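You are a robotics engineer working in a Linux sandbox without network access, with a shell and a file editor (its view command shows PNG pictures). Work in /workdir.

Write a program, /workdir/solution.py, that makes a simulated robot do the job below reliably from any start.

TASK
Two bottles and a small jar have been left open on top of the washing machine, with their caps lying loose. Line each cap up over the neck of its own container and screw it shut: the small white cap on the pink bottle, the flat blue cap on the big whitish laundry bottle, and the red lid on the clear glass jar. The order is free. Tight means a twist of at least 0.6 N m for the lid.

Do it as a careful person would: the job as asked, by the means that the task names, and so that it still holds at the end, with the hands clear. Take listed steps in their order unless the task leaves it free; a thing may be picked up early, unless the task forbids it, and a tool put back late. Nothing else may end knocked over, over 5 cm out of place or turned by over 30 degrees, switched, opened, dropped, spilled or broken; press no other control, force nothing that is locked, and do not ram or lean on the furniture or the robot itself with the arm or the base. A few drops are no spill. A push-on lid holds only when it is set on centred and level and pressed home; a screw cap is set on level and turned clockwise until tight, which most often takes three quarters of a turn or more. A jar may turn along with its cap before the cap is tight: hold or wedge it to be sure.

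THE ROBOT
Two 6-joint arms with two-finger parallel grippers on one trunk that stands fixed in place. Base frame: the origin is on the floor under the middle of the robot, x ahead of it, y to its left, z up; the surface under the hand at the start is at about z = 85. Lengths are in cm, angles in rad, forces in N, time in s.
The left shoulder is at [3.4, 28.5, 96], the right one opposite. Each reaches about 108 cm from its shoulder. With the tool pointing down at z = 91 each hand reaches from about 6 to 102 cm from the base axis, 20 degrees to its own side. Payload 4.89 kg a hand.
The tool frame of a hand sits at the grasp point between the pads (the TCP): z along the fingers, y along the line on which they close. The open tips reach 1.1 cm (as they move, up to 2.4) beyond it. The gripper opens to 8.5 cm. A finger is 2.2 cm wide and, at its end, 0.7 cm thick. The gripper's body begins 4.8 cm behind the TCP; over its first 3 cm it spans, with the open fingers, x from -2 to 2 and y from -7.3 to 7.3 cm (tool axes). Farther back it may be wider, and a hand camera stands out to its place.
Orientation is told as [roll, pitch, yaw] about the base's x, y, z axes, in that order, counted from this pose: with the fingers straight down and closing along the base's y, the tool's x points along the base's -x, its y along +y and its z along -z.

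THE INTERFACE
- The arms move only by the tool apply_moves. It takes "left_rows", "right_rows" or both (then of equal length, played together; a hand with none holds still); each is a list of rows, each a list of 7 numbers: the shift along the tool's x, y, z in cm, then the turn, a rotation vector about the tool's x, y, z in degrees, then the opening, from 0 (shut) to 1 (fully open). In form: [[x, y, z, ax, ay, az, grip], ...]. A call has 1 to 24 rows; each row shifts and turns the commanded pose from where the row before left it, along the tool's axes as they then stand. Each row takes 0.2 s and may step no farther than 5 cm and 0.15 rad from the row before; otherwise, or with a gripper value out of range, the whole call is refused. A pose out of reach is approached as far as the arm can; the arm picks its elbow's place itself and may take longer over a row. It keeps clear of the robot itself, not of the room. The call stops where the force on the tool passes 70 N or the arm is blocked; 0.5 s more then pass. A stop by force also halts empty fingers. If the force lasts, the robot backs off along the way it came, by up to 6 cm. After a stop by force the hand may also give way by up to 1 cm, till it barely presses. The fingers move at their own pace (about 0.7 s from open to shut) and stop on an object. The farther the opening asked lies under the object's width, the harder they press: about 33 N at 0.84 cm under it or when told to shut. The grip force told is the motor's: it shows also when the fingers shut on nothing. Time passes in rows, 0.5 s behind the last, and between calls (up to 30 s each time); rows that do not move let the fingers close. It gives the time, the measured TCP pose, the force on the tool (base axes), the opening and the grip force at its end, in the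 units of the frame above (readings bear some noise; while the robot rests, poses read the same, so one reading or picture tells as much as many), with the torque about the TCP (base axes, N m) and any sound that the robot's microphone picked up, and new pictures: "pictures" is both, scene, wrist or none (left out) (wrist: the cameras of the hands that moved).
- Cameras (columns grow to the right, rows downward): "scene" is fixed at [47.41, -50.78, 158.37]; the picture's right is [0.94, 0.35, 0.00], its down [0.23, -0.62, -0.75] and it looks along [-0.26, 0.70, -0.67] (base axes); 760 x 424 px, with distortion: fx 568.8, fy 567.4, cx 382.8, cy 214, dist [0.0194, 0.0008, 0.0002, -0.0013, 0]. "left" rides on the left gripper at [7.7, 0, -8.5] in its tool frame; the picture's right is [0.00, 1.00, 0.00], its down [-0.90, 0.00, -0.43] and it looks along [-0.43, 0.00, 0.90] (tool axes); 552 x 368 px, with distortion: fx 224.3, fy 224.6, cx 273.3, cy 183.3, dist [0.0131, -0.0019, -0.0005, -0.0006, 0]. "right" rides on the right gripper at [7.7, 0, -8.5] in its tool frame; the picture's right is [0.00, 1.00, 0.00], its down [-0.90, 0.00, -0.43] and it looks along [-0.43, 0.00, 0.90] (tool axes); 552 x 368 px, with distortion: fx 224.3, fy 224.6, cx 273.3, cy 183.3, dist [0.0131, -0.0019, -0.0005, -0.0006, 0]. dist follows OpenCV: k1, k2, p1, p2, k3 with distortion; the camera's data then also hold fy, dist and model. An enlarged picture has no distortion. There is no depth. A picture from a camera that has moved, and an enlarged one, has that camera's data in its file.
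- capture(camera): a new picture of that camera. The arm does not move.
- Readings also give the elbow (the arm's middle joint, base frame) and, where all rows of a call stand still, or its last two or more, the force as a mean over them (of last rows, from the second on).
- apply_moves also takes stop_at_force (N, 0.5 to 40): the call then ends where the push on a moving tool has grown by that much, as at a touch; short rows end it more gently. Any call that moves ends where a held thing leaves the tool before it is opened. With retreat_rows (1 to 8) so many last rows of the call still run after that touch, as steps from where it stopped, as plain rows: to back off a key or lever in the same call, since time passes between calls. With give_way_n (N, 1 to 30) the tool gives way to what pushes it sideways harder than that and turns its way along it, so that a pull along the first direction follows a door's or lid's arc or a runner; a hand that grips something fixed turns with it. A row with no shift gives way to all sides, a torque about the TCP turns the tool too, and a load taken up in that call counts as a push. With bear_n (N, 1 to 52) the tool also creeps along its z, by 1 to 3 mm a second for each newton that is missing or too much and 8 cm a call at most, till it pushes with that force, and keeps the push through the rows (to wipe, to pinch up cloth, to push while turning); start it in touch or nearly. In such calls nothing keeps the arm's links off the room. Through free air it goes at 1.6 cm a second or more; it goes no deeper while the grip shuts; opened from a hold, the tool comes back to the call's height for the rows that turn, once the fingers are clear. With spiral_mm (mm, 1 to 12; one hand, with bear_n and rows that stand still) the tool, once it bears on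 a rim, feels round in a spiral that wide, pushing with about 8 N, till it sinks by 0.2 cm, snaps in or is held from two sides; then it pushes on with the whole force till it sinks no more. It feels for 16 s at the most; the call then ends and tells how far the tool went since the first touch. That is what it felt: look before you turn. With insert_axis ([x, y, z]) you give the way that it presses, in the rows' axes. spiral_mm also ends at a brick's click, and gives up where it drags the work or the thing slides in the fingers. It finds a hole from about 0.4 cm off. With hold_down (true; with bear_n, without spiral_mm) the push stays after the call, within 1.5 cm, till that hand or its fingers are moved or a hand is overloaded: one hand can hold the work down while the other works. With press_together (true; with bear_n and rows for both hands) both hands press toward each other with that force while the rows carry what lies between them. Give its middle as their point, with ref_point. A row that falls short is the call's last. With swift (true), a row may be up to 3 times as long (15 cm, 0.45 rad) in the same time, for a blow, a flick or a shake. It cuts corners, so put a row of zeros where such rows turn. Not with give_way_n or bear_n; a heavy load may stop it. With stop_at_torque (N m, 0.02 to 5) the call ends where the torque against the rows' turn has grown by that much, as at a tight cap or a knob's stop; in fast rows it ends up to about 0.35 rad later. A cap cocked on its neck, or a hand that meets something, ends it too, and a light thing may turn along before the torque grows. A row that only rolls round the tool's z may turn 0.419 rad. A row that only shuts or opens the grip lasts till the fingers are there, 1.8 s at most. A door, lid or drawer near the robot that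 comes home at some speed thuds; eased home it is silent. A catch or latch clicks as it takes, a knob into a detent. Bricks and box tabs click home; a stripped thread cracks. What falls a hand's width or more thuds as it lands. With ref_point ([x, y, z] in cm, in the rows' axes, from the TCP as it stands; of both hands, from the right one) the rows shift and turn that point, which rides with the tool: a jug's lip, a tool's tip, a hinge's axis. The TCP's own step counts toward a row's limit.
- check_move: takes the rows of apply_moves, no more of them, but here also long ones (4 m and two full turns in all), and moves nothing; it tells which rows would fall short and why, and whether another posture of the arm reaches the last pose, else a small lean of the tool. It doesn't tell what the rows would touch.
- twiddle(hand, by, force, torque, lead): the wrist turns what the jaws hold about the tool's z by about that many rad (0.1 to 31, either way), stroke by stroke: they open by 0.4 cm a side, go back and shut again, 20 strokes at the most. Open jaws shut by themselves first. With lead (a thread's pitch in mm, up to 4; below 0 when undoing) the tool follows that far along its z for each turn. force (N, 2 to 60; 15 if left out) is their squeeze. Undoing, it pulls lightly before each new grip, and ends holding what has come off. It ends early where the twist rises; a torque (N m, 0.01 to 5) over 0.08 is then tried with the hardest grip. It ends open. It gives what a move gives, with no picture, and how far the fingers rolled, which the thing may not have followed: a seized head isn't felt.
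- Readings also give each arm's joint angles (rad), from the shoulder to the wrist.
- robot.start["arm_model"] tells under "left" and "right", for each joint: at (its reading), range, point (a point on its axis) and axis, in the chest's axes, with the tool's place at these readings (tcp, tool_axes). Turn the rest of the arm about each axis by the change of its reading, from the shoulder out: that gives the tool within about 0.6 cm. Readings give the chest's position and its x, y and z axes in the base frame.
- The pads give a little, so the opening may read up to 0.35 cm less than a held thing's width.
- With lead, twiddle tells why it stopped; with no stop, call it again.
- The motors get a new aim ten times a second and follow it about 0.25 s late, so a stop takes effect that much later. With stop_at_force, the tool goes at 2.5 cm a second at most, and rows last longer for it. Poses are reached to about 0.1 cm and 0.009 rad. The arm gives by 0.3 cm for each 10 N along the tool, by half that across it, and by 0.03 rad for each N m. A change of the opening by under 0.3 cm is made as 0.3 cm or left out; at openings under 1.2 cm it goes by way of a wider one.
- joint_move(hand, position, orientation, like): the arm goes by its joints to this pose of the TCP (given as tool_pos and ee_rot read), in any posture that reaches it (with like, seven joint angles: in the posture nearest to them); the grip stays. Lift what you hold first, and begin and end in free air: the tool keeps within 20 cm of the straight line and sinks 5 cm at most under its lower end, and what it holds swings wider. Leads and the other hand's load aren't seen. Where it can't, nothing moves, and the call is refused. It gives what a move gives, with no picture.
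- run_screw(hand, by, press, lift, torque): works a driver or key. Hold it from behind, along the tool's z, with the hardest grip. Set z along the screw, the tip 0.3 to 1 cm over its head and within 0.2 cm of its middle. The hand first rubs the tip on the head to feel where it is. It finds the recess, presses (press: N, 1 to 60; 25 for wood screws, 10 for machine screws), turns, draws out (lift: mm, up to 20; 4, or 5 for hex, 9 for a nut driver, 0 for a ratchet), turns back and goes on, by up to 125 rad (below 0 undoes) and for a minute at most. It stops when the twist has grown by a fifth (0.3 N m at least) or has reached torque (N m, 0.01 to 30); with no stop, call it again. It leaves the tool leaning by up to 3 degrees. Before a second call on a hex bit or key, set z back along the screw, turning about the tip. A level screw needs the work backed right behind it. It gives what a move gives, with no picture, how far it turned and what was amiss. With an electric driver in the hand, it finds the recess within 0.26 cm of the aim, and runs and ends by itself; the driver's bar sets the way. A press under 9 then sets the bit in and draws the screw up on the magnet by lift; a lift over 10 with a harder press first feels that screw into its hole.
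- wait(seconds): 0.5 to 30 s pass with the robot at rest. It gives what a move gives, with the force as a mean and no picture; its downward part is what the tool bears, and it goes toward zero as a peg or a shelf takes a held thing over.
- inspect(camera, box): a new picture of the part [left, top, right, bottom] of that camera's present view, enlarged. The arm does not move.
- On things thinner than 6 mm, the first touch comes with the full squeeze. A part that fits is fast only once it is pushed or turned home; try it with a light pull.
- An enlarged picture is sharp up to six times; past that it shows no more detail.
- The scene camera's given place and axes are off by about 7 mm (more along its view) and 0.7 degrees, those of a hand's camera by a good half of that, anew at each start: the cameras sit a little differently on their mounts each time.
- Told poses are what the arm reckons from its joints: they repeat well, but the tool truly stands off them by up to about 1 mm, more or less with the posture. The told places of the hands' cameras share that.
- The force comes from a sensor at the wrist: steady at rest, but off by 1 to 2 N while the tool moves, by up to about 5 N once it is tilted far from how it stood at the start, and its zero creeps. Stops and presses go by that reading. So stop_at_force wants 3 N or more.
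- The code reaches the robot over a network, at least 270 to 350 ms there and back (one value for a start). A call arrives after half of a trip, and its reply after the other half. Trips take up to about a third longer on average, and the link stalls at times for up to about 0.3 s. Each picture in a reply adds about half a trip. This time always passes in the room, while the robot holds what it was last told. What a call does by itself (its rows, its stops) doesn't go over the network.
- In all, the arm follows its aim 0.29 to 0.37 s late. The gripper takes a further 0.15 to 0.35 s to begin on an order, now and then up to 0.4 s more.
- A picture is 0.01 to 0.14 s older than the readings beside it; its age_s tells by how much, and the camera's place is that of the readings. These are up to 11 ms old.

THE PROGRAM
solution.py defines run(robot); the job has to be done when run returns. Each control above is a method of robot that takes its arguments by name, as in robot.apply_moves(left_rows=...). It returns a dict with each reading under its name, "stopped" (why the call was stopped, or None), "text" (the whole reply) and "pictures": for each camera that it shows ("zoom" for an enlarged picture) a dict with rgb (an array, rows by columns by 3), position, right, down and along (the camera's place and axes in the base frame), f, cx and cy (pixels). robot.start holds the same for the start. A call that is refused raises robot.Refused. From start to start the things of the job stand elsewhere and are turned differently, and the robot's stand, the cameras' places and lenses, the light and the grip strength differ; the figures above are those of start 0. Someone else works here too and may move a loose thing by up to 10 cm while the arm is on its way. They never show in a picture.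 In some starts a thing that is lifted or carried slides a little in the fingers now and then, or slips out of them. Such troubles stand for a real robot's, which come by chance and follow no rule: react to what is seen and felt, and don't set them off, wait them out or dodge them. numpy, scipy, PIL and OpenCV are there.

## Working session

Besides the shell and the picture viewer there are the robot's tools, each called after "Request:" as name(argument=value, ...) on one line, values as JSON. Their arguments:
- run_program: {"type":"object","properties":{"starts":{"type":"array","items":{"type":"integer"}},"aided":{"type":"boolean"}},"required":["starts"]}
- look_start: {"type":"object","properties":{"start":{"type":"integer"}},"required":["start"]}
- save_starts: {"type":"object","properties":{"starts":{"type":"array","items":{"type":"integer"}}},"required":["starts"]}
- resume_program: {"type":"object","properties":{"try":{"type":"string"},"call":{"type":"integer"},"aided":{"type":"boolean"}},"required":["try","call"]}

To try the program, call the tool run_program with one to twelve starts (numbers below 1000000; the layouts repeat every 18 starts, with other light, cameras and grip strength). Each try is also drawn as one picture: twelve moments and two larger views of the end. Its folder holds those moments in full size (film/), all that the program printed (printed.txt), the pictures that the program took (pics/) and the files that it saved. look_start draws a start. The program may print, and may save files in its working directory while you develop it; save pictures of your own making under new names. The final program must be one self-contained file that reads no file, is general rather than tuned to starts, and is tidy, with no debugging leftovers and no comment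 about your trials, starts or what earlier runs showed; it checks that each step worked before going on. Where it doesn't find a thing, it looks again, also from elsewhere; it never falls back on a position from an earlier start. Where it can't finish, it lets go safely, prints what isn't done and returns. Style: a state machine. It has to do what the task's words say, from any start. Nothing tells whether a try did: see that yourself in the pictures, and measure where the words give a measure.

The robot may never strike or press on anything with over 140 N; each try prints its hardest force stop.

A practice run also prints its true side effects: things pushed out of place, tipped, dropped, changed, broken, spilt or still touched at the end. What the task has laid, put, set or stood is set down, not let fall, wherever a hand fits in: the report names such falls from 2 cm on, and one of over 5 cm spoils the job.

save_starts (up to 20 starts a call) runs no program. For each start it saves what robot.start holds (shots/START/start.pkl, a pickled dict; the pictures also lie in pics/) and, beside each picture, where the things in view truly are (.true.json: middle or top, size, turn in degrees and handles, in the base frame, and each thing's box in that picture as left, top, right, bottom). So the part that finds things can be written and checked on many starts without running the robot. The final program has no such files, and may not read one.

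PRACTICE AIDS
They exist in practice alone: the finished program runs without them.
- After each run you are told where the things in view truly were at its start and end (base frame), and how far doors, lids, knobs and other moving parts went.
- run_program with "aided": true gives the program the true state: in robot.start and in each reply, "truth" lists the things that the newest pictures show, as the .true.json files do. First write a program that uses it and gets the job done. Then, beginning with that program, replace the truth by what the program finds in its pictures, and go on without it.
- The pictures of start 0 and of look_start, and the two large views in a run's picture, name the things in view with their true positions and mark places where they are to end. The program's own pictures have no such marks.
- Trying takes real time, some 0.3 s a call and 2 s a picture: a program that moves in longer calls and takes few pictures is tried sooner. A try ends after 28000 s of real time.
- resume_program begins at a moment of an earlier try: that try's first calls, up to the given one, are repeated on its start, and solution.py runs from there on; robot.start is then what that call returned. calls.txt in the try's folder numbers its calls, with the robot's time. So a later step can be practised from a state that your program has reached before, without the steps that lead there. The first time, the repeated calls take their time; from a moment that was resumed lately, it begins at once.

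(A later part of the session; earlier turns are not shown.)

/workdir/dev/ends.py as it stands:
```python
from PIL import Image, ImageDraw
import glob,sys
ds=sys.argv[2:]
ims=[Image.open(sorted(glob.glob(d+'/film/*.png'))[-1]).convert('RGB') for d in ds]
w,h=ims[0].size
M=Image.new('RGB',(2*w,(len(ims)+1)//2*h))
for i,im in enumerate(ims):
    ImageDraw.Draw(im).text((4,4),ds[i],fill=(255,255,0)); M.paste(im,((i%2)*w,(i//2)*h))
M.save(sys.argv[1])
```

Request:
run_program(starts=[125,126,127,130,131,142], aided=false)

```text
start 125: the program ran to its end; ended at 572 s after 333 calls; force stops 0; side effects: none; picture: runs/035_start125/film.png
truly, at the start (base frame, cm): polish remover bottle middle [63.2, 20.8, 92.4], turned -139.0 degrees; laundry liquid bottle middle [47.9, -6.7, 94.9], turned 142.0 degrees; blend jar middle [43.1, 4.3, 88.0], turned 83.0 degrees; hand towel middle [61.5, 58.3, 115.2], its own corners [[51.1, 57.0, 103.3], [72.0, 56.3, 104.3], [70.9, 60.2, 103.7], [50.6, 58.9, 104.8]], 8% lying open; wash powder box middle [67.9, 12.9, 140.5], turned -89.0 degrees; stain soak bottle middle [66.7, -22.8, 139.7], turned -82.0 degrees; wash powder box middle [67.9, -5.6, 140.5], turned -89.0 degrees; lid middle [37.0, -15.5, 85.6], turned -90.0 degrees; lid middle [38.0, 12.5, 85.8], turned -90.0 degrees; lid middle [38.0, -2.5, 85.8], turned -90.0 degrees
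truly, at the end (base frame, cm): polish remover bottle middle [63.5, 20.9, 92.4], turned -140.0 degrees; laundry liquid bottle middle [47.9, -6.8, 94.9], turned 143.0 degrees; blend jar middle [43.3, 4.5, 88.0], turned 82.0 degrees; lid middle [47.9, -6.8, 104.3], turned 0.0 degrees; wash powder box middle [67.9, 12.9, 140.5], turned -89.0 degrees; stain soak bottle middle [66.7, -22.8, 139.7], turned -82.0 degrees; lid middle [63.5, 20.9, 99.3], turned 1.0 degrees; hand towel middle [61.5, 58.3, 115.2], its own corners [[51.1, 57.0, 103.3], [72.0, 56.3, 104.3], [70.9, 60.2, 103.7], [50.6, 58.9, 104.8]], 8% lying open; lid middle [43.3, 4.5, 90.7], turned 0.0 degrees; used towel middle [49.1, -49.1, 85.3], its own corners [[32.2, -34.7, 85.3], [34.6, -64.8, 85.4], [65.0, -63.0, 85.3], [62.5, -32.8, 85.4]], 100% lying open; wash powder box middle [67.9, -5.6, 140.5], turned -89.0 degrees
truly, parts that move: washing machine program dial turns from 0 (shut) to 315 (open) degrees: 0 at the start, 0 to 0 on the way, 0 at the end; washing machine soap drawer slides from 0 (shut) to 200 (open) mm: 0 at the start, 0 to 0 on the way, 0 at the end
The blue cap is tight, at 1.31 N m.
The white cap is tight, at 0.65 N m.
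The red lid is tight, at 0.86 N m.

start 126: the program ran to its end; ended at 586 s after 337 calls; force stops 0; side effects: none; picture: runs/035_start126/film.png
truly, at the start (base frame, cm): polish remover bottle middle [50.0, 19.9, 92.4], turned -157.0 degrees; laundry liquid bottle middle [52.6, -1.9, 94.9], turned -78.0 degrees; blend jar middle [47.3, 8.6, 88.0], turned -21.0 degrees; wash powder box middle [67.9, -5.6, 140.5], turned -89.0 degrees; wash powder box middle [67.9, 12.9, 140.5], turned -89.0 degrees; hand towel middle [61.5, 58.3, 115.2], its own corners [[51.1, 57.0, 103.3], [72.0, 56.3, 104.3], [70.9, 60.2, 103.7], [50.6, 58.9, 104.8]], 8% lying open; lid middle [29.7, -10.0, 85.6], turned -90.0 degrees; lid middle [30.7, 18.0, 85.8], turned -90.0 degrees; lid middle [30.7, 3.0, 85.8], turned -90.0 degrees; dosing cup middle [70.0, -8.0, 88.0], turned -90.0 degrees; washing machine plug middle [83.8, -12.0, 97.0], turned -90.0 degrees
truly, at the end (base frame, cm): polish remover bottle middle [50.1, 19.9, 92.4], turned -158.0 degrees; laundry liquid bottle middle [52.7, -1.8, 94.9], turned -76.0 degrees; blend jar middle [47.4, 8.7, 88.0], turned -22.0 degrees; lid middle [50.1, 19.9, 99.3], turned 0.0 degrees; wash powder box middle [67.9, 12.9, 140.5], turned -89.0 degrees; stain soak bottle middle [66.7, -22.8, 139.7], turned -82.0 degrees; lid middle [52.7, -1.8, 104.3], turned 23.0 degrees; hand towel middle [61.5, 58.3, 115.2], its own corners [[51.1, 57.0, 103.3], [72.0, 56.3, 104.3], [70.9, 60.2, 103.7], [50.6, 58.9, 104.8]], 8% lying open; lid middle [47.4, 8.7, 90.7], turned -1.0 degrees; used towel middle [49.1, -49.1, 85.3], its own corners [[32.2, -34.7, 85.3], [34.6, -64.8, 85.4], [65.0, -63.0, 85.3], [62.5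, -32.8, 85.4]], 100% lying open; wash powder box middle [67.9, -5.6, 140.5], turned -89.0 degrees
truly, parts that move: washing machine program dial turns from 0 (shut) to 315 (open) degrees: 0 at the start, 0 to 0 on the way, 0 at the end; washing machine soap drawer slides from 0 (shut) to 200 (open) mm: 0 at the start, 0 to 0 on the way, 0 at the end; washing machine power button slides from 0 (shut) to 2 (open) mm: -0 at the start, -0 to -0 on the way, -0 at the end; washing machine door turns from 0 (shut) to 130 (open) degrees: 0 at the start, 0 to 0 on the way, 0 at the end; tumble dryer water tank slides from 0 (shut) to 200 (open) mm: 0 at the start, 0 to 0 on the way, 0 at the end; washing machine drum turns from 0 (shut) to 120 (open) degrees: 0 at the start, 0 to 0 on the way, 0 at the end; tumble dryer program dial turns from 0 (shut) to 315 (open) degrees: 0 at the start, 0 to 0 on the way, 0 at the end
The blue cap is tight, at 1.27 N m.
The white cap is tight, at 0.71 N m.
The red lid is tight, at 0.84 N m.

start 127: the program ran to its end; ended at 635 s after 360 calls; force stops 0; side effects: none; picture: runs/035_start127/film.png
truly, at the start (base frame, cm): polish remover bottle middle [64.0, 22.5, 92.4], turned 71.0 degrees; laundry liquid bottle middle [49.1, -5.4, 94.9], turned 18.0 degrees; blend jar middle [63.2, 9.5, 88.0], turned 126.0 degrees; fabric rinse bottle middle [67.4, 30.8, 141.2], turned -91.0 degrees; wash powder box middle [67.9, 12.9, 140.5], turned -89.0 degrees; lid middle [37.0, -7.1, 85.6], turned -90.0 degrees; wash powder box middle [67.9, -5.6, 140.5], turned -89.0 degrees; stain soak bottle middle [66.7, -22.8, 139.7], turned -82.0 degrees; lid middle [38.0, 5.9, 85.8], turned -90.0 degrees; dosing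 cup middle [70.0, -8.0, 88.0], turned -90.0 degrees; washing machine plug middle [83.8, -12.0, 97.0], turned -90.0 degrees; lid middle [38.0, 20.9, 85.8], turned -90.0 degrees; hand towel middle [61.5, 58.3, 115.2], its own corners [[51.1, 57.0, 103.3], [72.0, 56.3, 104.3], [70.9, 60.2, 103.7], [50.6, 58.9, 104.8]], 8% lying open
truly, at the end (base frame, cm): polish remover bottle middle [63.8, 22.7, 92.4], turned 61.0 degrees; laundry liquid bottle middle [49.2, -5.4, 94.9], turned 15.0 degrees; blend jar middle [63.5, 9.5, 88.0], turned 130.0 degrees; fabric rinse bottle middle [67.4, 30.8, 141.2], turned -91.0 degrees; lid middle [49.2, -5.4, 104.3], turned -31.0 degrees; wash powder box middle [67.9, 12.9, 140.5], turned -89.0 degrees; stain soak bottle middle [66.7, -22.8, 139.7], turned -82.0 degrees; lid middle [63.8, 22.7, 99.3], turned 14.0 degrees; hand towel middle [61.5, 58.3, 115.2], its own corners [[51.1, 57.0, 103.3], [72.0, 56.3, 104.3], [70.9, 60.2, 103.7], [50.6, 58.9, 104.8]], 8% lying open; used towel middle [49.1, -49.1, 85.3], its own corners [[32.2, -34.7, 85.3], [34.6, -64.8, 85.4], [65.0, -63.0, 85.3], [62.5, -32.8, 85.4]], 100% lying open; wash powder box middle [67.9, -5.6, 140.5], turned -89.0 degrees
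truly, parts that move: washing machine program dial turns from 0 (shut) to 315 (open) degrees: 0 at the start, 0 to 0 on the way, 0 at the end; washing machine soap drawer slides from 0 (shut) to 200 (open) mm: 0 at the start, 0 to 0 on the way, 0 at the end; tumble dryer water tank slides from 0 (shut) to 200 (open) mm: 0 at the start, 0 to 0 on the way, 0 at the end; tumble dryer program dial turns from 0 (shut) to 315 (open) degrees: 0 at the start, 0 to 0 on the way, 0 at the end
The blue cap is tight, at 1.32 N m.
The white cap is tight, at 0.65 N m.
The red lid is tight, at 0.98 N m.

start 130: the program ran to its end; ended at 724 s after 425 calls; force stops 0; side effects: none; picture: runs/035_start130/film.png
truly, at the start (base frame, cm): polish remover bottle middle [46.4, 22.4, 92.4], turned 28.0 degrees; laundry liquid bottle middle [60.3, -1.9, 94.9], turned 67.0 degrees; blend jar middle [59.9, 13.9, 88.0], turned -148.0 degrees; fabric rinse bottle middle [67.4, 25.8, 141.2], turned -91.0 degrees; hand towel middle [61.5, 53.3, 115.2], its own corners [[51.1, 52.0, 103.3], [72.0, 51.3, 104.3], [70.9, 55.2, 103.7], [50.6, 53.9, 104.8]], 8% lying open; wash powder box middle [67.9, 7.9, 140.5], turned -89.0 degrees; wash powder box middle [67.9, -10.6, 140.5], turned -89.0 degrees; stain soak bottle middle [66.7, -27.8, 139.7], turned -82.0 degrees; stain soak bottle middle [66.9, -37.8, 139.7], turned -85.0 degrees; lid middle [47.3, 13.0, 85.8], turned -90.0 degrees; lid middle [46.3, -15.0, 85.6], turned -90.0 degrees
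truly, at the end (base frame, cm): polish remover bottle middle [46.4, 22.4, 92.4], turned 28.0 degrees; laundry liquid bottle middle [60.5, -1.7, 94.9], turned 60.0 degrees; blend jar middle [60.1, 13.8, 88.0], turned -150.0 degrees; lid middle [46.4, 22.4, 99.3], turned 19.0 degrees; fabric rinse bottle middle [67.4, 25.8, 141.2], turned -91.0 degrees; stain soak bottle middle [66.7, -27.8, 139.7], turned -82.0 degrees; wash powder box middle [67.9, 7.9, 140.5], turned -89.0 degrees; stain soak bottle middle [66.9, -37.8, 139.7], turned -85.0 degrees; hand towel middle [61.5, 53.3, 115.2], its own corners [[51.1, 52.0, 103.3], [72.0, 51.3, 104.3], [70.9, 55.2, 103.7], [50.6, 53.9, 104.8]], 8% lying open; lid middle [60.5, -1.7, 104.3], turned -88.0 degrees; wash powder box middle [67.9, -10.6, 140.5], turned -89.0 degrees; lid middle [60.1, 13.8, 90.7], turned -2.0 degrees
truly, parts that move: washing machine program dial turns from 0 (shut) to 315 (open) degrees: 0 at the start, 0 to 0 on the way, 0 at the end; washing machine soap drawer slides from 0 (shut) to 200 (open) mm: 0 at the start, 0 to 0 on the way, 0 at the end
The blue cap is tight, at 1.26 N m.
The white cap is tight, at 0.70 N m.
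The red lid is tight, at 0.77 N m.

start 131: the program ran to its end; ended at 524 s after 311 calls; force stops 0; side effects: none; picture: runs/035_start131/film.png
truly, at the start (base frame, cm): polish remover bottle middle [63.1, 27.5, 92.4], turned -71.0 degrees; laundry liquid bottle middle [58.8, -5.0, 94.9], turned 111.0 degrees; blend jar middle [53.5, 8.1, 88.0], turned 92.0 degrees; stain soak bottle middle [66.7, -22.8, 139.7], turned -82.0 degrees; wash powder box middle [67.9, -5.6, 140.5], turned -89.0 degrees; fabric rinse bottle middle [67.4, 30.8, 141.2], turned -91.0 degrees; wash powder box middle [67.9, 12.9, 140.5], turned -89.0 degrees; stain soak bottle middle [66.9, -32.8, 139.7], turned -85.0 degrees; lid middle [44.1, -10.0, 85.6], turned -90.0 degrees; lid middle [45.1, 18.0, 85.8], turned -90.0 degrees; lid middle [45.1, 3.0, 85.8], turned -90.0 degrees; hand towel middle [61.5, 58.3, 115.2], its own corners [[51.1, 57.0, 103.3], [72.0, 56.3, 104.3], [70.9, 60.2, 103.7], [50.6, 58.9, 104.8]], 8% lying open; dosing cup middle [70.0, -8.0, 88.0], turned -90.0 degrees
truly, at the end (base frame, cm): polish remover bottle middle [63.2, 27.3, 92.4], turned -73.0 degrees; laundry liquid bottle middle [58.9, -5.0, 94.9], turned 106.0 degrees; blend jar middle [53.5, 8.1, 88.0], turned 91.0 degrees; fabric rinse bottle middle [67.4, 30.8, 141.2], turned -91.0 degrees; wash powder box middle [67.9, 12.9, 140.5], turned -89.0 degrees; stain soak bottle middle [66.9, -32.8, 139.7], turned -85.0 degrees; stain soak bottle middle [66.7, -22.8, 139.7], turned -82.0 degrees; lid middle [63.2, 27.3, 99.3], turned 0.0 degrees; lid middle [58.9, -5.0, 104.3], turned -62.0 degrees; hand towel middle [61.5, 58.3, 115.2], its own corners [[51.1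, 57.0, 103.3], [72.0, 56.3, 104.3], [70.9, 60.2, 103.7], [50.6, 58.9, 104.8]], 8% lying open; lid middle [53.5, 8.1, 90.7], turned -1.0 degrees; used towel middle [49.1, -49.1, 85.3], its own corners [[32.2, -34.7, 85.3], [34.6, -64.8, 85.4], [65.0, -63.0, 85.3], [62.5, -32.8, 85.4]], 100% lying open; wash powder box middle [67.9, -5.6, 140.5], turned -89.0 degrees
truly, parts that move: washing machine power button slides from 0 (shut) to 2 (open) mm: -0 at the start, -0 to -0 on the way, -0 at the end; washing machine start button slides from 0 (shut) to 2 (open) mm: -0 at the start, -0 to -0 on the way, -0 at the end; washing machine program dial turns from 0 (shut) to 315 (open) degrees: 0 at the start, 0 to 0 on the way, 0 at the end; washing machine soap drawer slides from 0 (shut) to 200 (open) mm: 0 at the start, 0 to 0 on the way, 0 at the end
The blue cap is tight, at 1.28 N m.
The white cap is tight, at 0.78 N m.
The red lid is tight, at 0.87 N m.

start 142: the program ran to its end; ended at 1035 s after 597 calls; force stops 0; side effects: none; picture: runs/035_start142/film.png
truly, at the start (base frame, cm): polish remover bottle middle [63.3, 22.5, 92.4], turned -56.0 degrees; laundry liquid bottle middle [56.4, -11.7, 94.9], turned 58.0 degrees; blend jar middle [61.7, 10.5, 88.0], turned -156.0 degrees; fabric rinse bottle middle [67.4, 30.8, 141.2], turned -91.0 degrees; hand towel middle [61.5, 58.3, 115.2], its own corners [[51.1, 57.0, 103.3], [72.0, 56.3, 104.3], [70.9, 60.2, 103.7], [50.6, 58.9, 104.8]], 8% lying open; wash powder box middle [67.9, -5.6, 140.5], turned -89.0 degrees; wash powder box middle [67.9, 12.9, 140.5], turned -89.0 degrees; lid middle [44.0, -10.0, 85.6], turned -90.0 degrees; lid middle [45.0, 18.0, 85.8],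 turned -90.0 degrees; lid middle [45.0, 3.0, 85.8], turned -90.0 degrees
truly, at the end (base frame, cm): polish remover bottle middle [63.1, 22.8, 92.4], turned -67.0 degrees; laundry liquid bottle middle [56.0, -11.8, 94.9], turned 63.0 degrees; blend jar middle [61.5, 10.4, 88.0], turned -155.0 degrees; fabric rinse bottle middle [67.4, 30.8, 141.2], turned -91.0 degrees; lid middle [56.0, -11.8, 104.3], turned -57.0 degrees; wash powder box middle [67.9, 12.9, 140.5], turned -89.0 degrees; lid middle [63.1, 22.8, 99.3], turned -83.0 degrees; hand towel middle [61.5, 58.3, 115.2], its own corners [[51.1, 57.0, 103.3], [72.0, 56.3, 104.3], [70.9, 60.2, 103.7], [50.6, 58.9, 104.8]], 8% lying open; used towel middle [49.1, -49.1, 85.3], its own corners [[32.2, -34.7, 85.3], [34.6, -64.8, 85.4], [65.0, -63.0, 85.3], [62.5, -32.8, 85.4]], 100% lying open
truly, parts that move: tumble dryer water tank slides from 0 (shut) to 200 (open) mm: 0 at the start, 0 to 0 on the way, 0 at the end; washing machine start button slides from 0 (shut) to 2 (open) mm: -0 at the start, -0 to -0 on the way, -0 at the end; washing machine power button slides from 0 (shut) to 2 (open) mm: -0 at the start, -0 to -0 on the way, -0 at the end; washing machine program dial turns from 0 (shut) to 315 (open) degrees: 0 at the start, 0 to 0 on the way, 0 at the end; washing machine soap drawer slides from 0 (shut) to 200 (open) mm: 0 at the start, 0 to 0 on the way, 0 at the end; tumble dryer program dial turns from 0 (shut) to 315 (open) degrees: 0 at the start, 0 to 0 on the way, 0 at the end
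The blue cap is tight, at 1.23 N m.
line_up: what the right hand held has slipped out
fetch: the white cap lies upside down
The white cap is tight, at 0.77 N m.
The red lid is tight, at 0.92 N m.
```

```bash
cd /workdir; cmp solution.py dev/final_v3.py && echo same; python3 dev/ends.py v/out.png runs/035_*
```

```text
same
```

View /workdir/v/out.png

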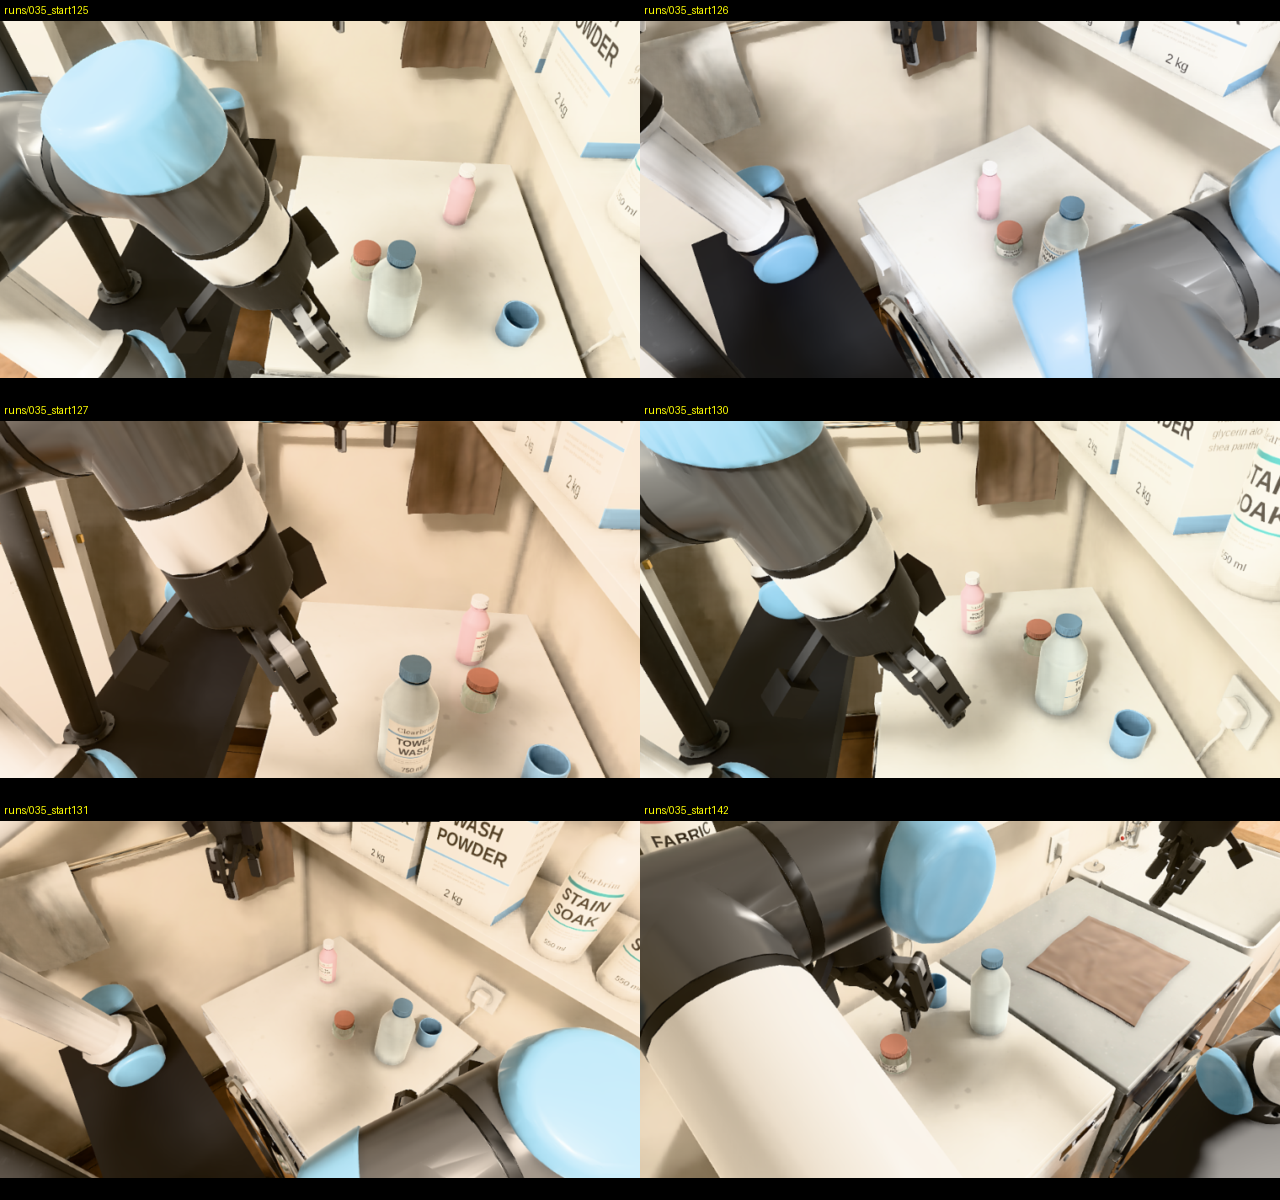

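View /workdir/runs/035_start142/film.png

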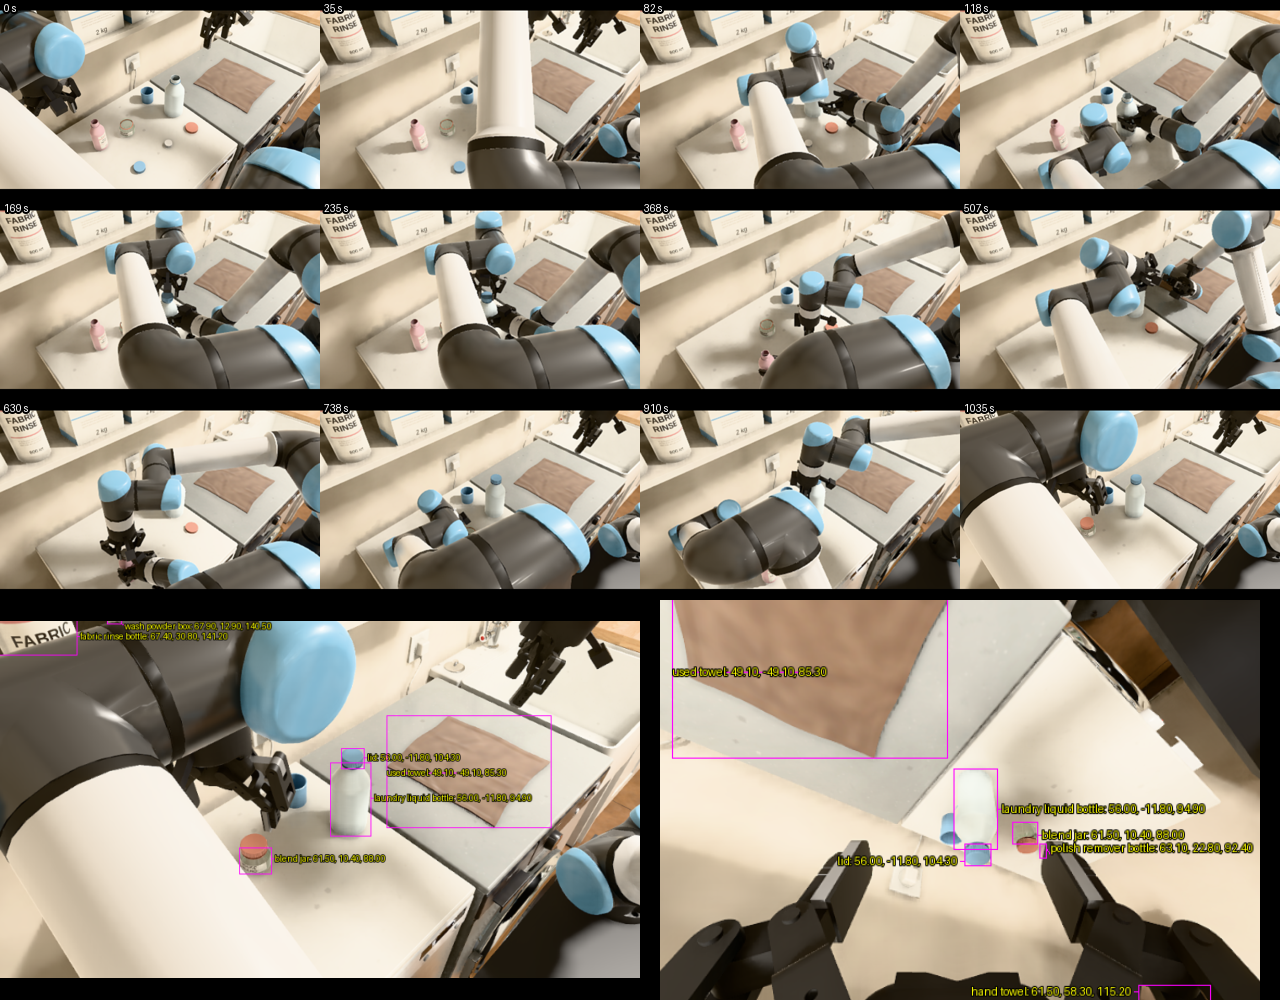

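Request:
run_program(starts=[132,135,137,140,151,152], aided=false)

```text
start 132: the program ran to its end; ended at 581 s after 336 calls; force stops 0; side effects: none; picture: runs/036_start132/film.png
truly, at the start (base frame, cm): polish remover bottle middle [49.9, 26.8, 92.4], turned 146.0 degrees; laundry liquid bottle middle [59.4, -0.2, 94.9], turned 78.0 degrees; blend jar middle [52.2, 11.3, 88.0], turned 43.0 degrees; wash powder box middle [67.9, -5.6, 140.5], turned -89.0 degrees; hand towel middle [61.5, 58.3, 115.2], its own corners [[51.1, 57.0, 103.3], [72.0, 56.3, 104.3], [70.9, 60.2, 103.7], [50.6, 58.9, 104.8]], 8% lying open; wash powder box middle [67.9, 12.9, 140.5], turned -89.0 degrees; lid middle [37.0, -14.8, 85.6], turned -90.0 degrees; lid middle [38.0, -1.8, 85.8], turned -90.0 degrees; lid middle [38.0, 13.2, 85.8], turned -90.0 degrees
truly, at the end (base frame, cm): polish remover bottle middle [50.1, 26.9, 92.4], turned 143.0 degrees; laundry liquid bottle middle [59.3, -0.2, 94.9], turned 81.0 degrees; blend jar middle [52.2, 11.3, 88.0], turned 43.0 degrees; fabric rinse bottle middle [67.4, 30.8, 141.2], turned -91.0 degrees; lid middle [50.1, 26.9, 99.3], turned -3.0 degrees; wash powder box middle [67.9, 12.9, 140.5], turned -89.0 degrees; lid middle [59.3, -0.2, 104.3], turned -60.0 degrees; hand towel middle [61.5, 58.3, 115.2], its own corners [[51.1, 57.0, 103.3], [72.0, 56.3, 104.3], [70.9, 60.2, 103.7], [50.6, 58.9, 104.8]], 8% lying open; lid middle [52.2, 11.3, 90.7], turned 0.0 degrees; used towel middle [49.1, -49.1, 85.3], its own corners [[32.2, -34.7, 85.3], [34.6, -64.8, 85.4], [65.0, -63.0, 85.3], [62.5, -32.8, 85.4]], 100% lying open; wash powder box middle [67.9, -5.6, 140.5], turned -89.0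 degrees
truly, parts that move: washing machine start button slides from 0 (shut) to 2 (open) mm: -0 at the start, -0 to -0 on the way, -0 at the end; tumble dryer water tank slides from 0 (shut) to 200 (open) mm: 0 at the start, 0 to 0 on the way, 0 at the end; washing machine power button slides from 0 (shut) to 2 (open) mm: -0 at the start, -0 to -0 on the way, -0 at the end; washing machine program dial turns from 0 (shut) to 315 (open) degrees: 0 at the start, 0 to 0 on the way, 0 at the end; washing machine soap drawer slides from 0 (shut) to 200 (open) mm: 0 at the start, 0 to 0 on the way, 0 at the end; tumble dryer program dial turns from 0 (shut) to 315 (open) degrees: 0 at the start, 0 to 0 on the way, 0 at the end
The blue cap is tight, at 1.33 N m.
The white cap is tight, at 0.74 N m.
The red lid is tight, at 0.79 N m.

start 135: the program ran to its end; ended at 546 s after 328 calls; force stops 0; side effects: none; picture: runs/036_start135/film.png
truly, at the start (base frame, cm): polish remover bottle middle [46.0, 28.7, 92.4], turned 45.0 degrees; laundry liquid bottle middle [47.1, -2.8, 94.9], turned -78.0 degrees; blend jar middle [49.8, 10.4, 88.0], turned -92.0 degrees; fabric rinse bottle middle [67.4, 30.8, 141.2], turned -91.0 degrees; hand towel middle [61.5, 58.3, 115.2], its own corners [[51.1, 57.0, 103.3], [72.0, 56.3, 104.3], [70.9, 60.2, 103.7], [50.6, 58.9, 104.8]], 8% lying open; wash powder box middle [67.9, 12.9, 140.5], turned -89.0 degrees; stain soak bottle middle [66.7, -22.8, 139.7], turned -82.0 degrees; wash powder box middle [67.9, -5.6, 140.5], turned -89.0 degrees; lid middle [37.0, -16.1, 85.6], turned -90.0 degrees; stain soak bottle middle [66.9, -32.8, 139.7], turned -85.0 degrees; lid middle [38.0, -3.1, 85.8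], turned -90.0 degrees; lid middle [38.0, 11.9, 85.8], turned -90.0 degrees
truly, at the end (base frame, cm): polish remover bottle middle [46.1, 28.6, 92.4], turned 39.0 degrees; laundry liquid bottle middle [47.2, -2.8, 94.9], turned -77.0 degrees; blend jar middle [49.7, 10.4, 88.0], turned -97.0 degrees; lid middle [46.1, 28.6, 99.3], turned 5.0 degrees; fabric rinse bottle middle [67.4, 30.8, 141.2], turned -91.0 degrees; wash powder box middle [67.9, 12.9, 140.5], turned -89.0 degrees; lid middle [47.2, -2.8, 104.3], turned 1.0 degrees; stain soak bottle middle [66.9, -32.8, 139.7], turned -85.0 degrees; stain soak bottle middle [66.7, -22.8, 139.7], turned -82.0 degrees; stain soak bottle middle [66.5, -43.6, 139.7], turned -79.0 degrees; hand towel middle [61.5, 58.3, 115.2], its own corners [[51.1, 57.0, 103.3], [72.0, 56.3, 104.3], [70.9, 60.2, 103.7], [50.6, 58.9, 104.8]], 8% lying open; lid middle [49.7, 10.4, 90.7], turned -6.0 degrees; used towel middle [49.1, -49.1, 85.3], its own corners [[32.2, -34.7, 85.3], [34.6, -64.8, 85.4], [65.0, -63.0, 85.3], [62.5, -32.8, 85.4]], 100% lying open; wash powder box middle [67.9, -5.6, 140.5], turned -89.0 degrees
truly, parts that move: washing machine program dial turns from 0 (shut) to 315 (open) degrees: 0 at the start, 0 to 0 on the way, 0 at the end; washing machine soap drawer slides from 0 (shut) to 200 (open) mm: 0 at the start, 0 to 0 on the way, 0 at the end; tumble dryer water tank slides from 0 (shut) to 200 (open) mm: 0 at the start, 0 to 0 on the way, 0 at the end; tumble dryer program dial turns from 0 (shut) to 315 (open) degrees: 0 at the start, 0 to 0 on the way, 0 at the end; washing machine door turns from 0 (shut) to 130 (open) degrees: 0 at the start, 0 to 0 on the way, 0 at the end
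The blue cap is tight, at 1.33 N m.
The red lid is tight, at 0.90 N m.
The white cap is tight, at 0.71 N m.

start 137: the program ran to its end; ended at 503 s after 305 calls; force stops 0; side effects: none; picture: runs/036_start137/film.png
truly, at the start (base frame, cm): polish remover bottle middle [45.6, 18.8, 92.4], turned -72.0 degrees; laundry liquid bottle middle [49.5, -13.5, 94.9], turned 124.0 degrees; blend jar middle [60.6, 2.7, 88.0], turned 15.0 degrees; stain soak bottle middle [66.7, -22.8, 139.7], turned -82.0 degrees; stain soak bottle middle [66.9, -32.8, 139.7], turned -85.0 degrees; wash powder box middle [67.9, -5.6, 140.5], turned -89.0 degrees; fabric rinse bottle middle [67.4, 30.8, 141.2], turned -91.0 degrees; wash powder box middle [67.9, 12.9, 140.5], turned -89.0 degrees; stain soak bottle middle [66.5, -43.6, 139.7], turned -79.0 degrees; lid middle [37.0, -14.4, 85.6], turned -90.0 degrees; dosing cup middle [70.0, -8.0, 88.0], turned -90.0 degrees; washing machine plug middle [83.8, -12.0, 97.0], turned -90.0 degrees; lid middle [38.0, -1.4, 85.8], turned -90.0 degrees; lid middle [38.0, 13.6, 85.8], turned -90.0 degrees; hand towel middle [61.5, 58.3, 115.2], its own corners [[51.1, 57.0, 103.3], [72.0, 56.3, 104.3], [70.9, 60.2, 103.7], [50.6, 58.9, 104.8]], 8% lying open; washing machine cord middle [82.7, -10.9, 86.7]
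truly, at the end (base frame, cm): polish remover bottle middle [45.6, 18.8, 92.4], turned -72.0 degrees; laundry liquid bottle middle [49.8, -13.6, 94.9], turned 126.0 degrees; blend jar middle [60.5, 2.6, 88.0], turned 15.0 degrees; lid middle [49.8, -13.6, 104.3], turned 2.0 degrees; lid middle [45.6, 18.8, 99.3], turned 0.0 degrees; fabric rinse bottle middle [67.4, 30.8, 141.2], turned -91.0 degrees; wash powder box middle [67.9, 12.9, 140.5], turned -89.0 degrees; stain soak bottle middle [66.9, -32.8, 139.7], turned -85.0 degrees; stain soak bottle middle [66.7, -22.8, 139.7], turned -82.0 degrees; stain soak bottle middle [66.5, -43.6, 139.7], turned -79.0 degrees; hand towel middle [61.5, 58.3, 115.2], its own corners [[51.1, 57.0, 103.3], [72.0, 56.3, 104.3], [70.9, 60.2, 103.7], [50.6, 58.9, 104.8]], 8% lying open; used towel middle [49.1, -49.1, 85.3], its own corners [[32.2, -34.7, 85.3], [34.6, -64.8, 85.4], [65.0, -63.0, 85.3], [62.5, -32.8, 85.4]], 100% lying open; wash powder box middle [67.9, -5.6, 140.5], turned -89.0 degrees
truly, parts that move: washing machine power button slides from 0 (shut) to 2 (open) mm: -0 at the start, -0 to -0 on the way, -0 at the end; washing machine program dial turns from 0 (shut) to 315 (open) degrees: 0 at the start, 0 to 0 on the way, 0 at the end; washing machine soap drawer slides from 0 (shut) to 200 (open) mm: 0 at the start, 0 to 0 on the way, 0 at the end; tumble dryer water tank slides from 0 (shut) to 200 (open) mm: 0 at the start, 0 to 0 on the way, 0 at the end; tumble dryer program dial turns from 0 (shut) to 315 (open) degrees: 0 at the start, 0 to 0 on the way, 0 at the end
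The blue cap is tight, at 1.34 N m.
The white cap is tight, at 0.82 N m.
The red lid is tight, at 0.84 N m.

start 140: the program ran to its end; ended at 631 s after 370 calls; force stops 0; side effects: none; picture: runs/036_start140/film.png
truly, at the start (base frame, cm): polish remover bottle middle [54.4, 31.5, 92.4], turned 40.0 degrees; laundry liquid bottle middle [59.5, -3.5, 94.9], turned 149.0 degrees; blend jar middle [55.7, 20.8, 88.0], turned -33.0 degrees; hand towel middle [61.5, 63.3, 115.2], its own corners [[51.1, 62.0, 103.3], [72.0, 61.3, 104.3], [70.9, 65.2, 103.7], [50.6, 63.9, 104.8]], 8% lying open; fabric rinse bottle middle [67.4, 35.8, 141.2], turned -91.0 degrees; stain soak bottle middle [66.7, -17.8, 139.7], turned -82.0 degrees; wash powder box middle [67.9, -0.6, 140.5], turned -89.0 degrees; lid middle [46.8, -5.0, 85.6], turned -90.0 degrees; lid middle [47.8, 8.0, 85.8], turned -90.0 degrees; wash powder box middle [67.9, 17.9, 140.5], turned -89.0 degrees; dosing cup middle [70.0, -3.0, 88.0], turned -90.0 degrees; washing machine plug middle [83.8, -7.0, 97.0], turned -90.0 degrees; lid middle [47.8, 23.0, 85.8], turned -90.0 degrees
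truly, at the end (base frame, cm): polish remover bottle middle [54.5, 31.5, 92.4], turned 40.0 degrees; laundry liquid bottle middle [59.6, -3.8, 94.9], turned 149.0 degrees; blend jar middle [51.4, 14.0, 88.0], turned -32.0 degrees; fabric rinse bottle middle [67.4, 35.8, 141.2], turned -91.0 degrees; wash powder box middle [67.9, 17.9, 140.5], turned -89.0 degrees; lid middle [54.5, 31.5, 99.3], turned -1.0 degrees; stain soak bottle middle [66.7, -17.8, 139.7], turned -82.0 degrees; lid middle [59.6, -3.8, 104.3], turned 82.0 degrees; wash powder box middle [67.9, -0.6, 140.5], turned -89.0 degrees; lid middle [51.4, 14.0, 90.7], turned -4.0 degrees; used towel middle [49.1, -44.1, 85.3], its own corners [[32.2, -29.7, 85.3], [34.6, -59.8, 85.4], [65.0, -58.0, 85.3], [62.5, -27.8, 85.4]], 100% lying open; hand towel middle [61.5, 63.3, 115.2], its own corners [[51.1, 62.0, 103.3], [72.0, 61.3, 104.3], [70.9, 65.2, 103.7], [50.6, 63.9, 104.8]], 8% lying open
truly, parts that move: washing machine soap drawer slides from 0 (shut) to 200 (open) mm: 0 at the start, 0 to 0 on the way, 0 at the end; washing machine program dial turns from 0 (shut) to 315 (open) degrees: 0 at the start, 0 to 0 on the way, 0 at the end; tumble dryer water tank slides from 0 (shut) to 200 (open) mm: 0 at the start, 0 to 0 on the way, 0 at the end
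The white cap is tight, at 0.85 N m.
The blue cap is tight, at 1.38 N m.
The red lid is tight, at 0.88 N m.

start 151: the program ran to its end; ended at 734 s after 419 calls; force stops 0; side effects: none; picture: runs/036_start151/film.png
truly, at the start (base frame, cm): polish remover bottle middle [47.2, 21.7, 92.4], turned -100.0 degrees; laundry liquid bottle middle [53.1, -1.7, 94.9], turned -73.0 degrees; blend jar middle [63.7, 18.6, 88.0], turned -84.0 degrees; hand towel middle [61.5, 53.3, 115.2], its own corners [[51.1, 52.0, 103.3], [72.0, 51.3, 104.3], [70.9, 55.2, 103.7], [50.6, 53.9, 104.8]], 8% lying open; fabric rinse bottle middle [67.4, 25.8, 141.2], turned -91.0 degrees; wash powder box middle [67.9, -10.6, 140.5], turned -89.0 degrees; lid middle [37.0, -11.7, 85.6], turned -90.0 degrees; wash powder box middle [67.9, 7.9, 140.5], turned -89.0 degrees; lid middle [38.0, 1.3, 85.8], turned -90.0 degrees; dosing cup middle [70.0, -13.0, 88.0], turned -90.0 degrees; lid middle [38.0, 16.3, 85.8], turned -90.0 degrees; washing machine plug middle [83.8, -17.0, 97.0], turned -90.0 degrees
truly, at the end (base frame, cm): polish remover bottle middle [47.3, 21.7, 92.4], turned -99.0 degrees; laundry liquid bottle middle [53.4, -1.4, 94.9], turned -83.0 degrees; blend jar middle [63.8, 18.8, 88.0], turned -83.0 degrees; fabric rinse bottle middle [67.4, 25.8, 141.2], turned -91.0 degrees; lid middle [47.3, 21.7, 99.3], turned 37.0 degrees; fabric rinse bottle middle [67.3, 36.6, 141.2], turned -91.0 degrees; wash powder box middle [67.9, 7.9, 140.5], turned -89.0 degrees; hand towel middle [61.5, 53.3, 115.2], its own corners [[51.1, 52.0, 103.3], [72.0, 51.3, 104.3], [70.9, 55.2, 103.7], [50.6, 53.9, 104.8]], 8% lying open; lid middle [53.4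, -1.4, 104.3], turned 4.0 degrees; wash powder box middle [67.9, -10.6, 140.5], turned -89.0 degrees; lid middle [63.8, 18.8, 90.7], turned 0.0 degrees
truly, parts that move: washing machine program dial turns from 0 (shut) to 315 (open) degrees: 0 at the start, 0 to 0 on the way, 0 at the end; washing machine soap drawer slides from 0 (shut) to 200 (open) mm: 0 at the start, 0 to 0 on the way, 0 at the end; washing machine power button slides from 0 (shut) to 2 (open) mm: -0 at the start, -0 to -0 on the way, -0 at the end; washing machine start button slides from 0 (shut) to 2 (open) mm: -0 at the start, -0 to -0 on the way, -0 at the end; tumble dryer water tank slides from 0 (shut) to 200 (open) mm: 0 at the start, 0 to 0 on the way, 0 at the end
The blue cap is tight, at 1.26 N m.
The white cap is tight, at 0.73 N m.
The red lid is tight, at 1.09 N m.

start 152: the program ran to its end; ended at 816 s after 455 calls; force stops 0; side effects: none; picture: runs/036_start152/film.png
truly, at the start (base frame, cm): polish remover bottle middle [63.3, 7.7, 92.4], turned -76.0 degrees; laundry liquid bottle middle [53.6, -5.5, 94.9], turned 33.0 degrees; blend jar middle [65.0, -1.1, 88.0], turned 75.0 degrees; stain soak bottle middle [66.7, -27.8, 139.7], turned -82.0 degrees; stain soak bottle middle [66.9, -37.8, 139.7], turned -85.0 degrees; wash powder box middle [67.9, -10.6, 140.5], turned -89.0 degrees; wash powder box middle [67.9, 7.9, 140.5], turned -89.0 degrees; fabric rinse bottle middle [67.4, 25.8, 141.2], turned -91.0 degrees; lid middle [41.6, -15.0, 85.6], turned -90.0 degrees; fabric rinse bottle middle [67.3, 36.6, 141.2], turned -91.0 degrees; dosing cup middle [70.0, -13.0, 88.0], turned -90.0 degrees; washing machine plug middle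 [83.8, -17.0, 97.0], turned -90.0 degrees; lid middle [42.6, 13.0, 85.8], turned -90.0 degrees; lid middle [42.6, -2.0, 85.8], turned -90.0 degrees; used towel middle [49.1, -54.1, 85.3], its own corners [[32.2, -39.7, 85.3], [34.6, -69.8, 85.4], [65.0, -68.0, 85.3], [62.5, -37.8, 85.4]], 100% lying open
truly, at the end (base frame, cm): polish remover bottle middle [63.1, 7.5, 92.4], turned -78.0 degrees; laundry liquid bottle middle [53.6, -5.6, 94.9], turned 37.0 degrees; blend jar middle [65.0, -1.1, 88.0], turned 74.0 degrees; fabric rinse bottle middle [67.4, 25.8, 141.2], turned -91.0 degrees; fabric rinse bottle middle [67.3, 36.6, 141.2], turned -91.0 degrees; stain soak bottle middle [66.7, -27.8, 139.7], turned -82.0 degrees; lid middle [53.6, -5.6, 104.3], turned -68.0 degrees; wash powder box middle [67.9, 7.9, 140.5], turned -89.0 degrees; stain soak bottle middle [66.9, -37.8, 139.7], turned -85.0 degrees; hand towel middle [61.5, 53.3, 115.2], its own corners [[51.1, 52.0, 103.3], [72.0, 51.3, 104.3], [70.9, 55.2, 103.7], [50.6, 53.9, 104.8]], 8% lying open; lid middle [63.1, 7.5, 99.3], turned -2.0 degrees; wash powder box middle [67.9, -10.6, 140.5], turned -89.0 degrees
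truly, parts that move: washing machine program dial turns from 0 (shut) to 315 (open) degrees: 0 at the start, 0 to 0 on the way, 0 at the end; washing machine soap drawer slides from 0 (shut) to 200 (open) mm: 0 at the start, 0 to 0 on the way, 0 at the end; tumble dryer water tank slides from 0 (shut) to 200 (open) mm: 0 at the start, 0 to 0 on the way, 0 at the end; tumble dryer program dial turns from 0 (shut) to 315 (open) degrees: 0 at the start, 0 to 0 on the way, 0 at the end
The blue cap is tight, at 1.26 N m.
The white cap is tight, at 0.76 N m.
The red lid is tight, at 1.02 N m.
```

```bash
cd /workdir; python3 dev/ends.py v/out.png runs/036_*; ls runs/036_start140/pics | grep "_right.png\|_left.png" | tr '\n' ' '; grep capture runs/036_start140/calls.txt | tr '\n' ';'
```

```text
000_left.png 000_right.png 004_right.png 017_left.png 032_left.png 045_left.png 060_right.png 071_right.png 160_right.png 169_left.png 176_left.png 269_right.png 277_left.png 281_left.png 295_right.png 301_left.png 304_left.png 386_right.png 391_left.png 394_left.png 408_right.png 413_left.png 416_left.png 3 6.0 s capture;15 13.1 s capture;28 24.6 s capture;39 35.8 s capture;52 51.0 s capture;61 59.4 s capture;132 215.2 s capture;140 219.9 s capture;147 225.7 s capture;230 390.2 s capture;237 394.1 s capture;241 398.3 s capture;254 430.1 s capture;260 433.6 s capture;263 437.2 s capture;339 585.6 s capture;344 588.4 s capture;347 592.0 s capture;360 621.1 s capture;365 624.0 s capture;368 627.5 s capture;
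```

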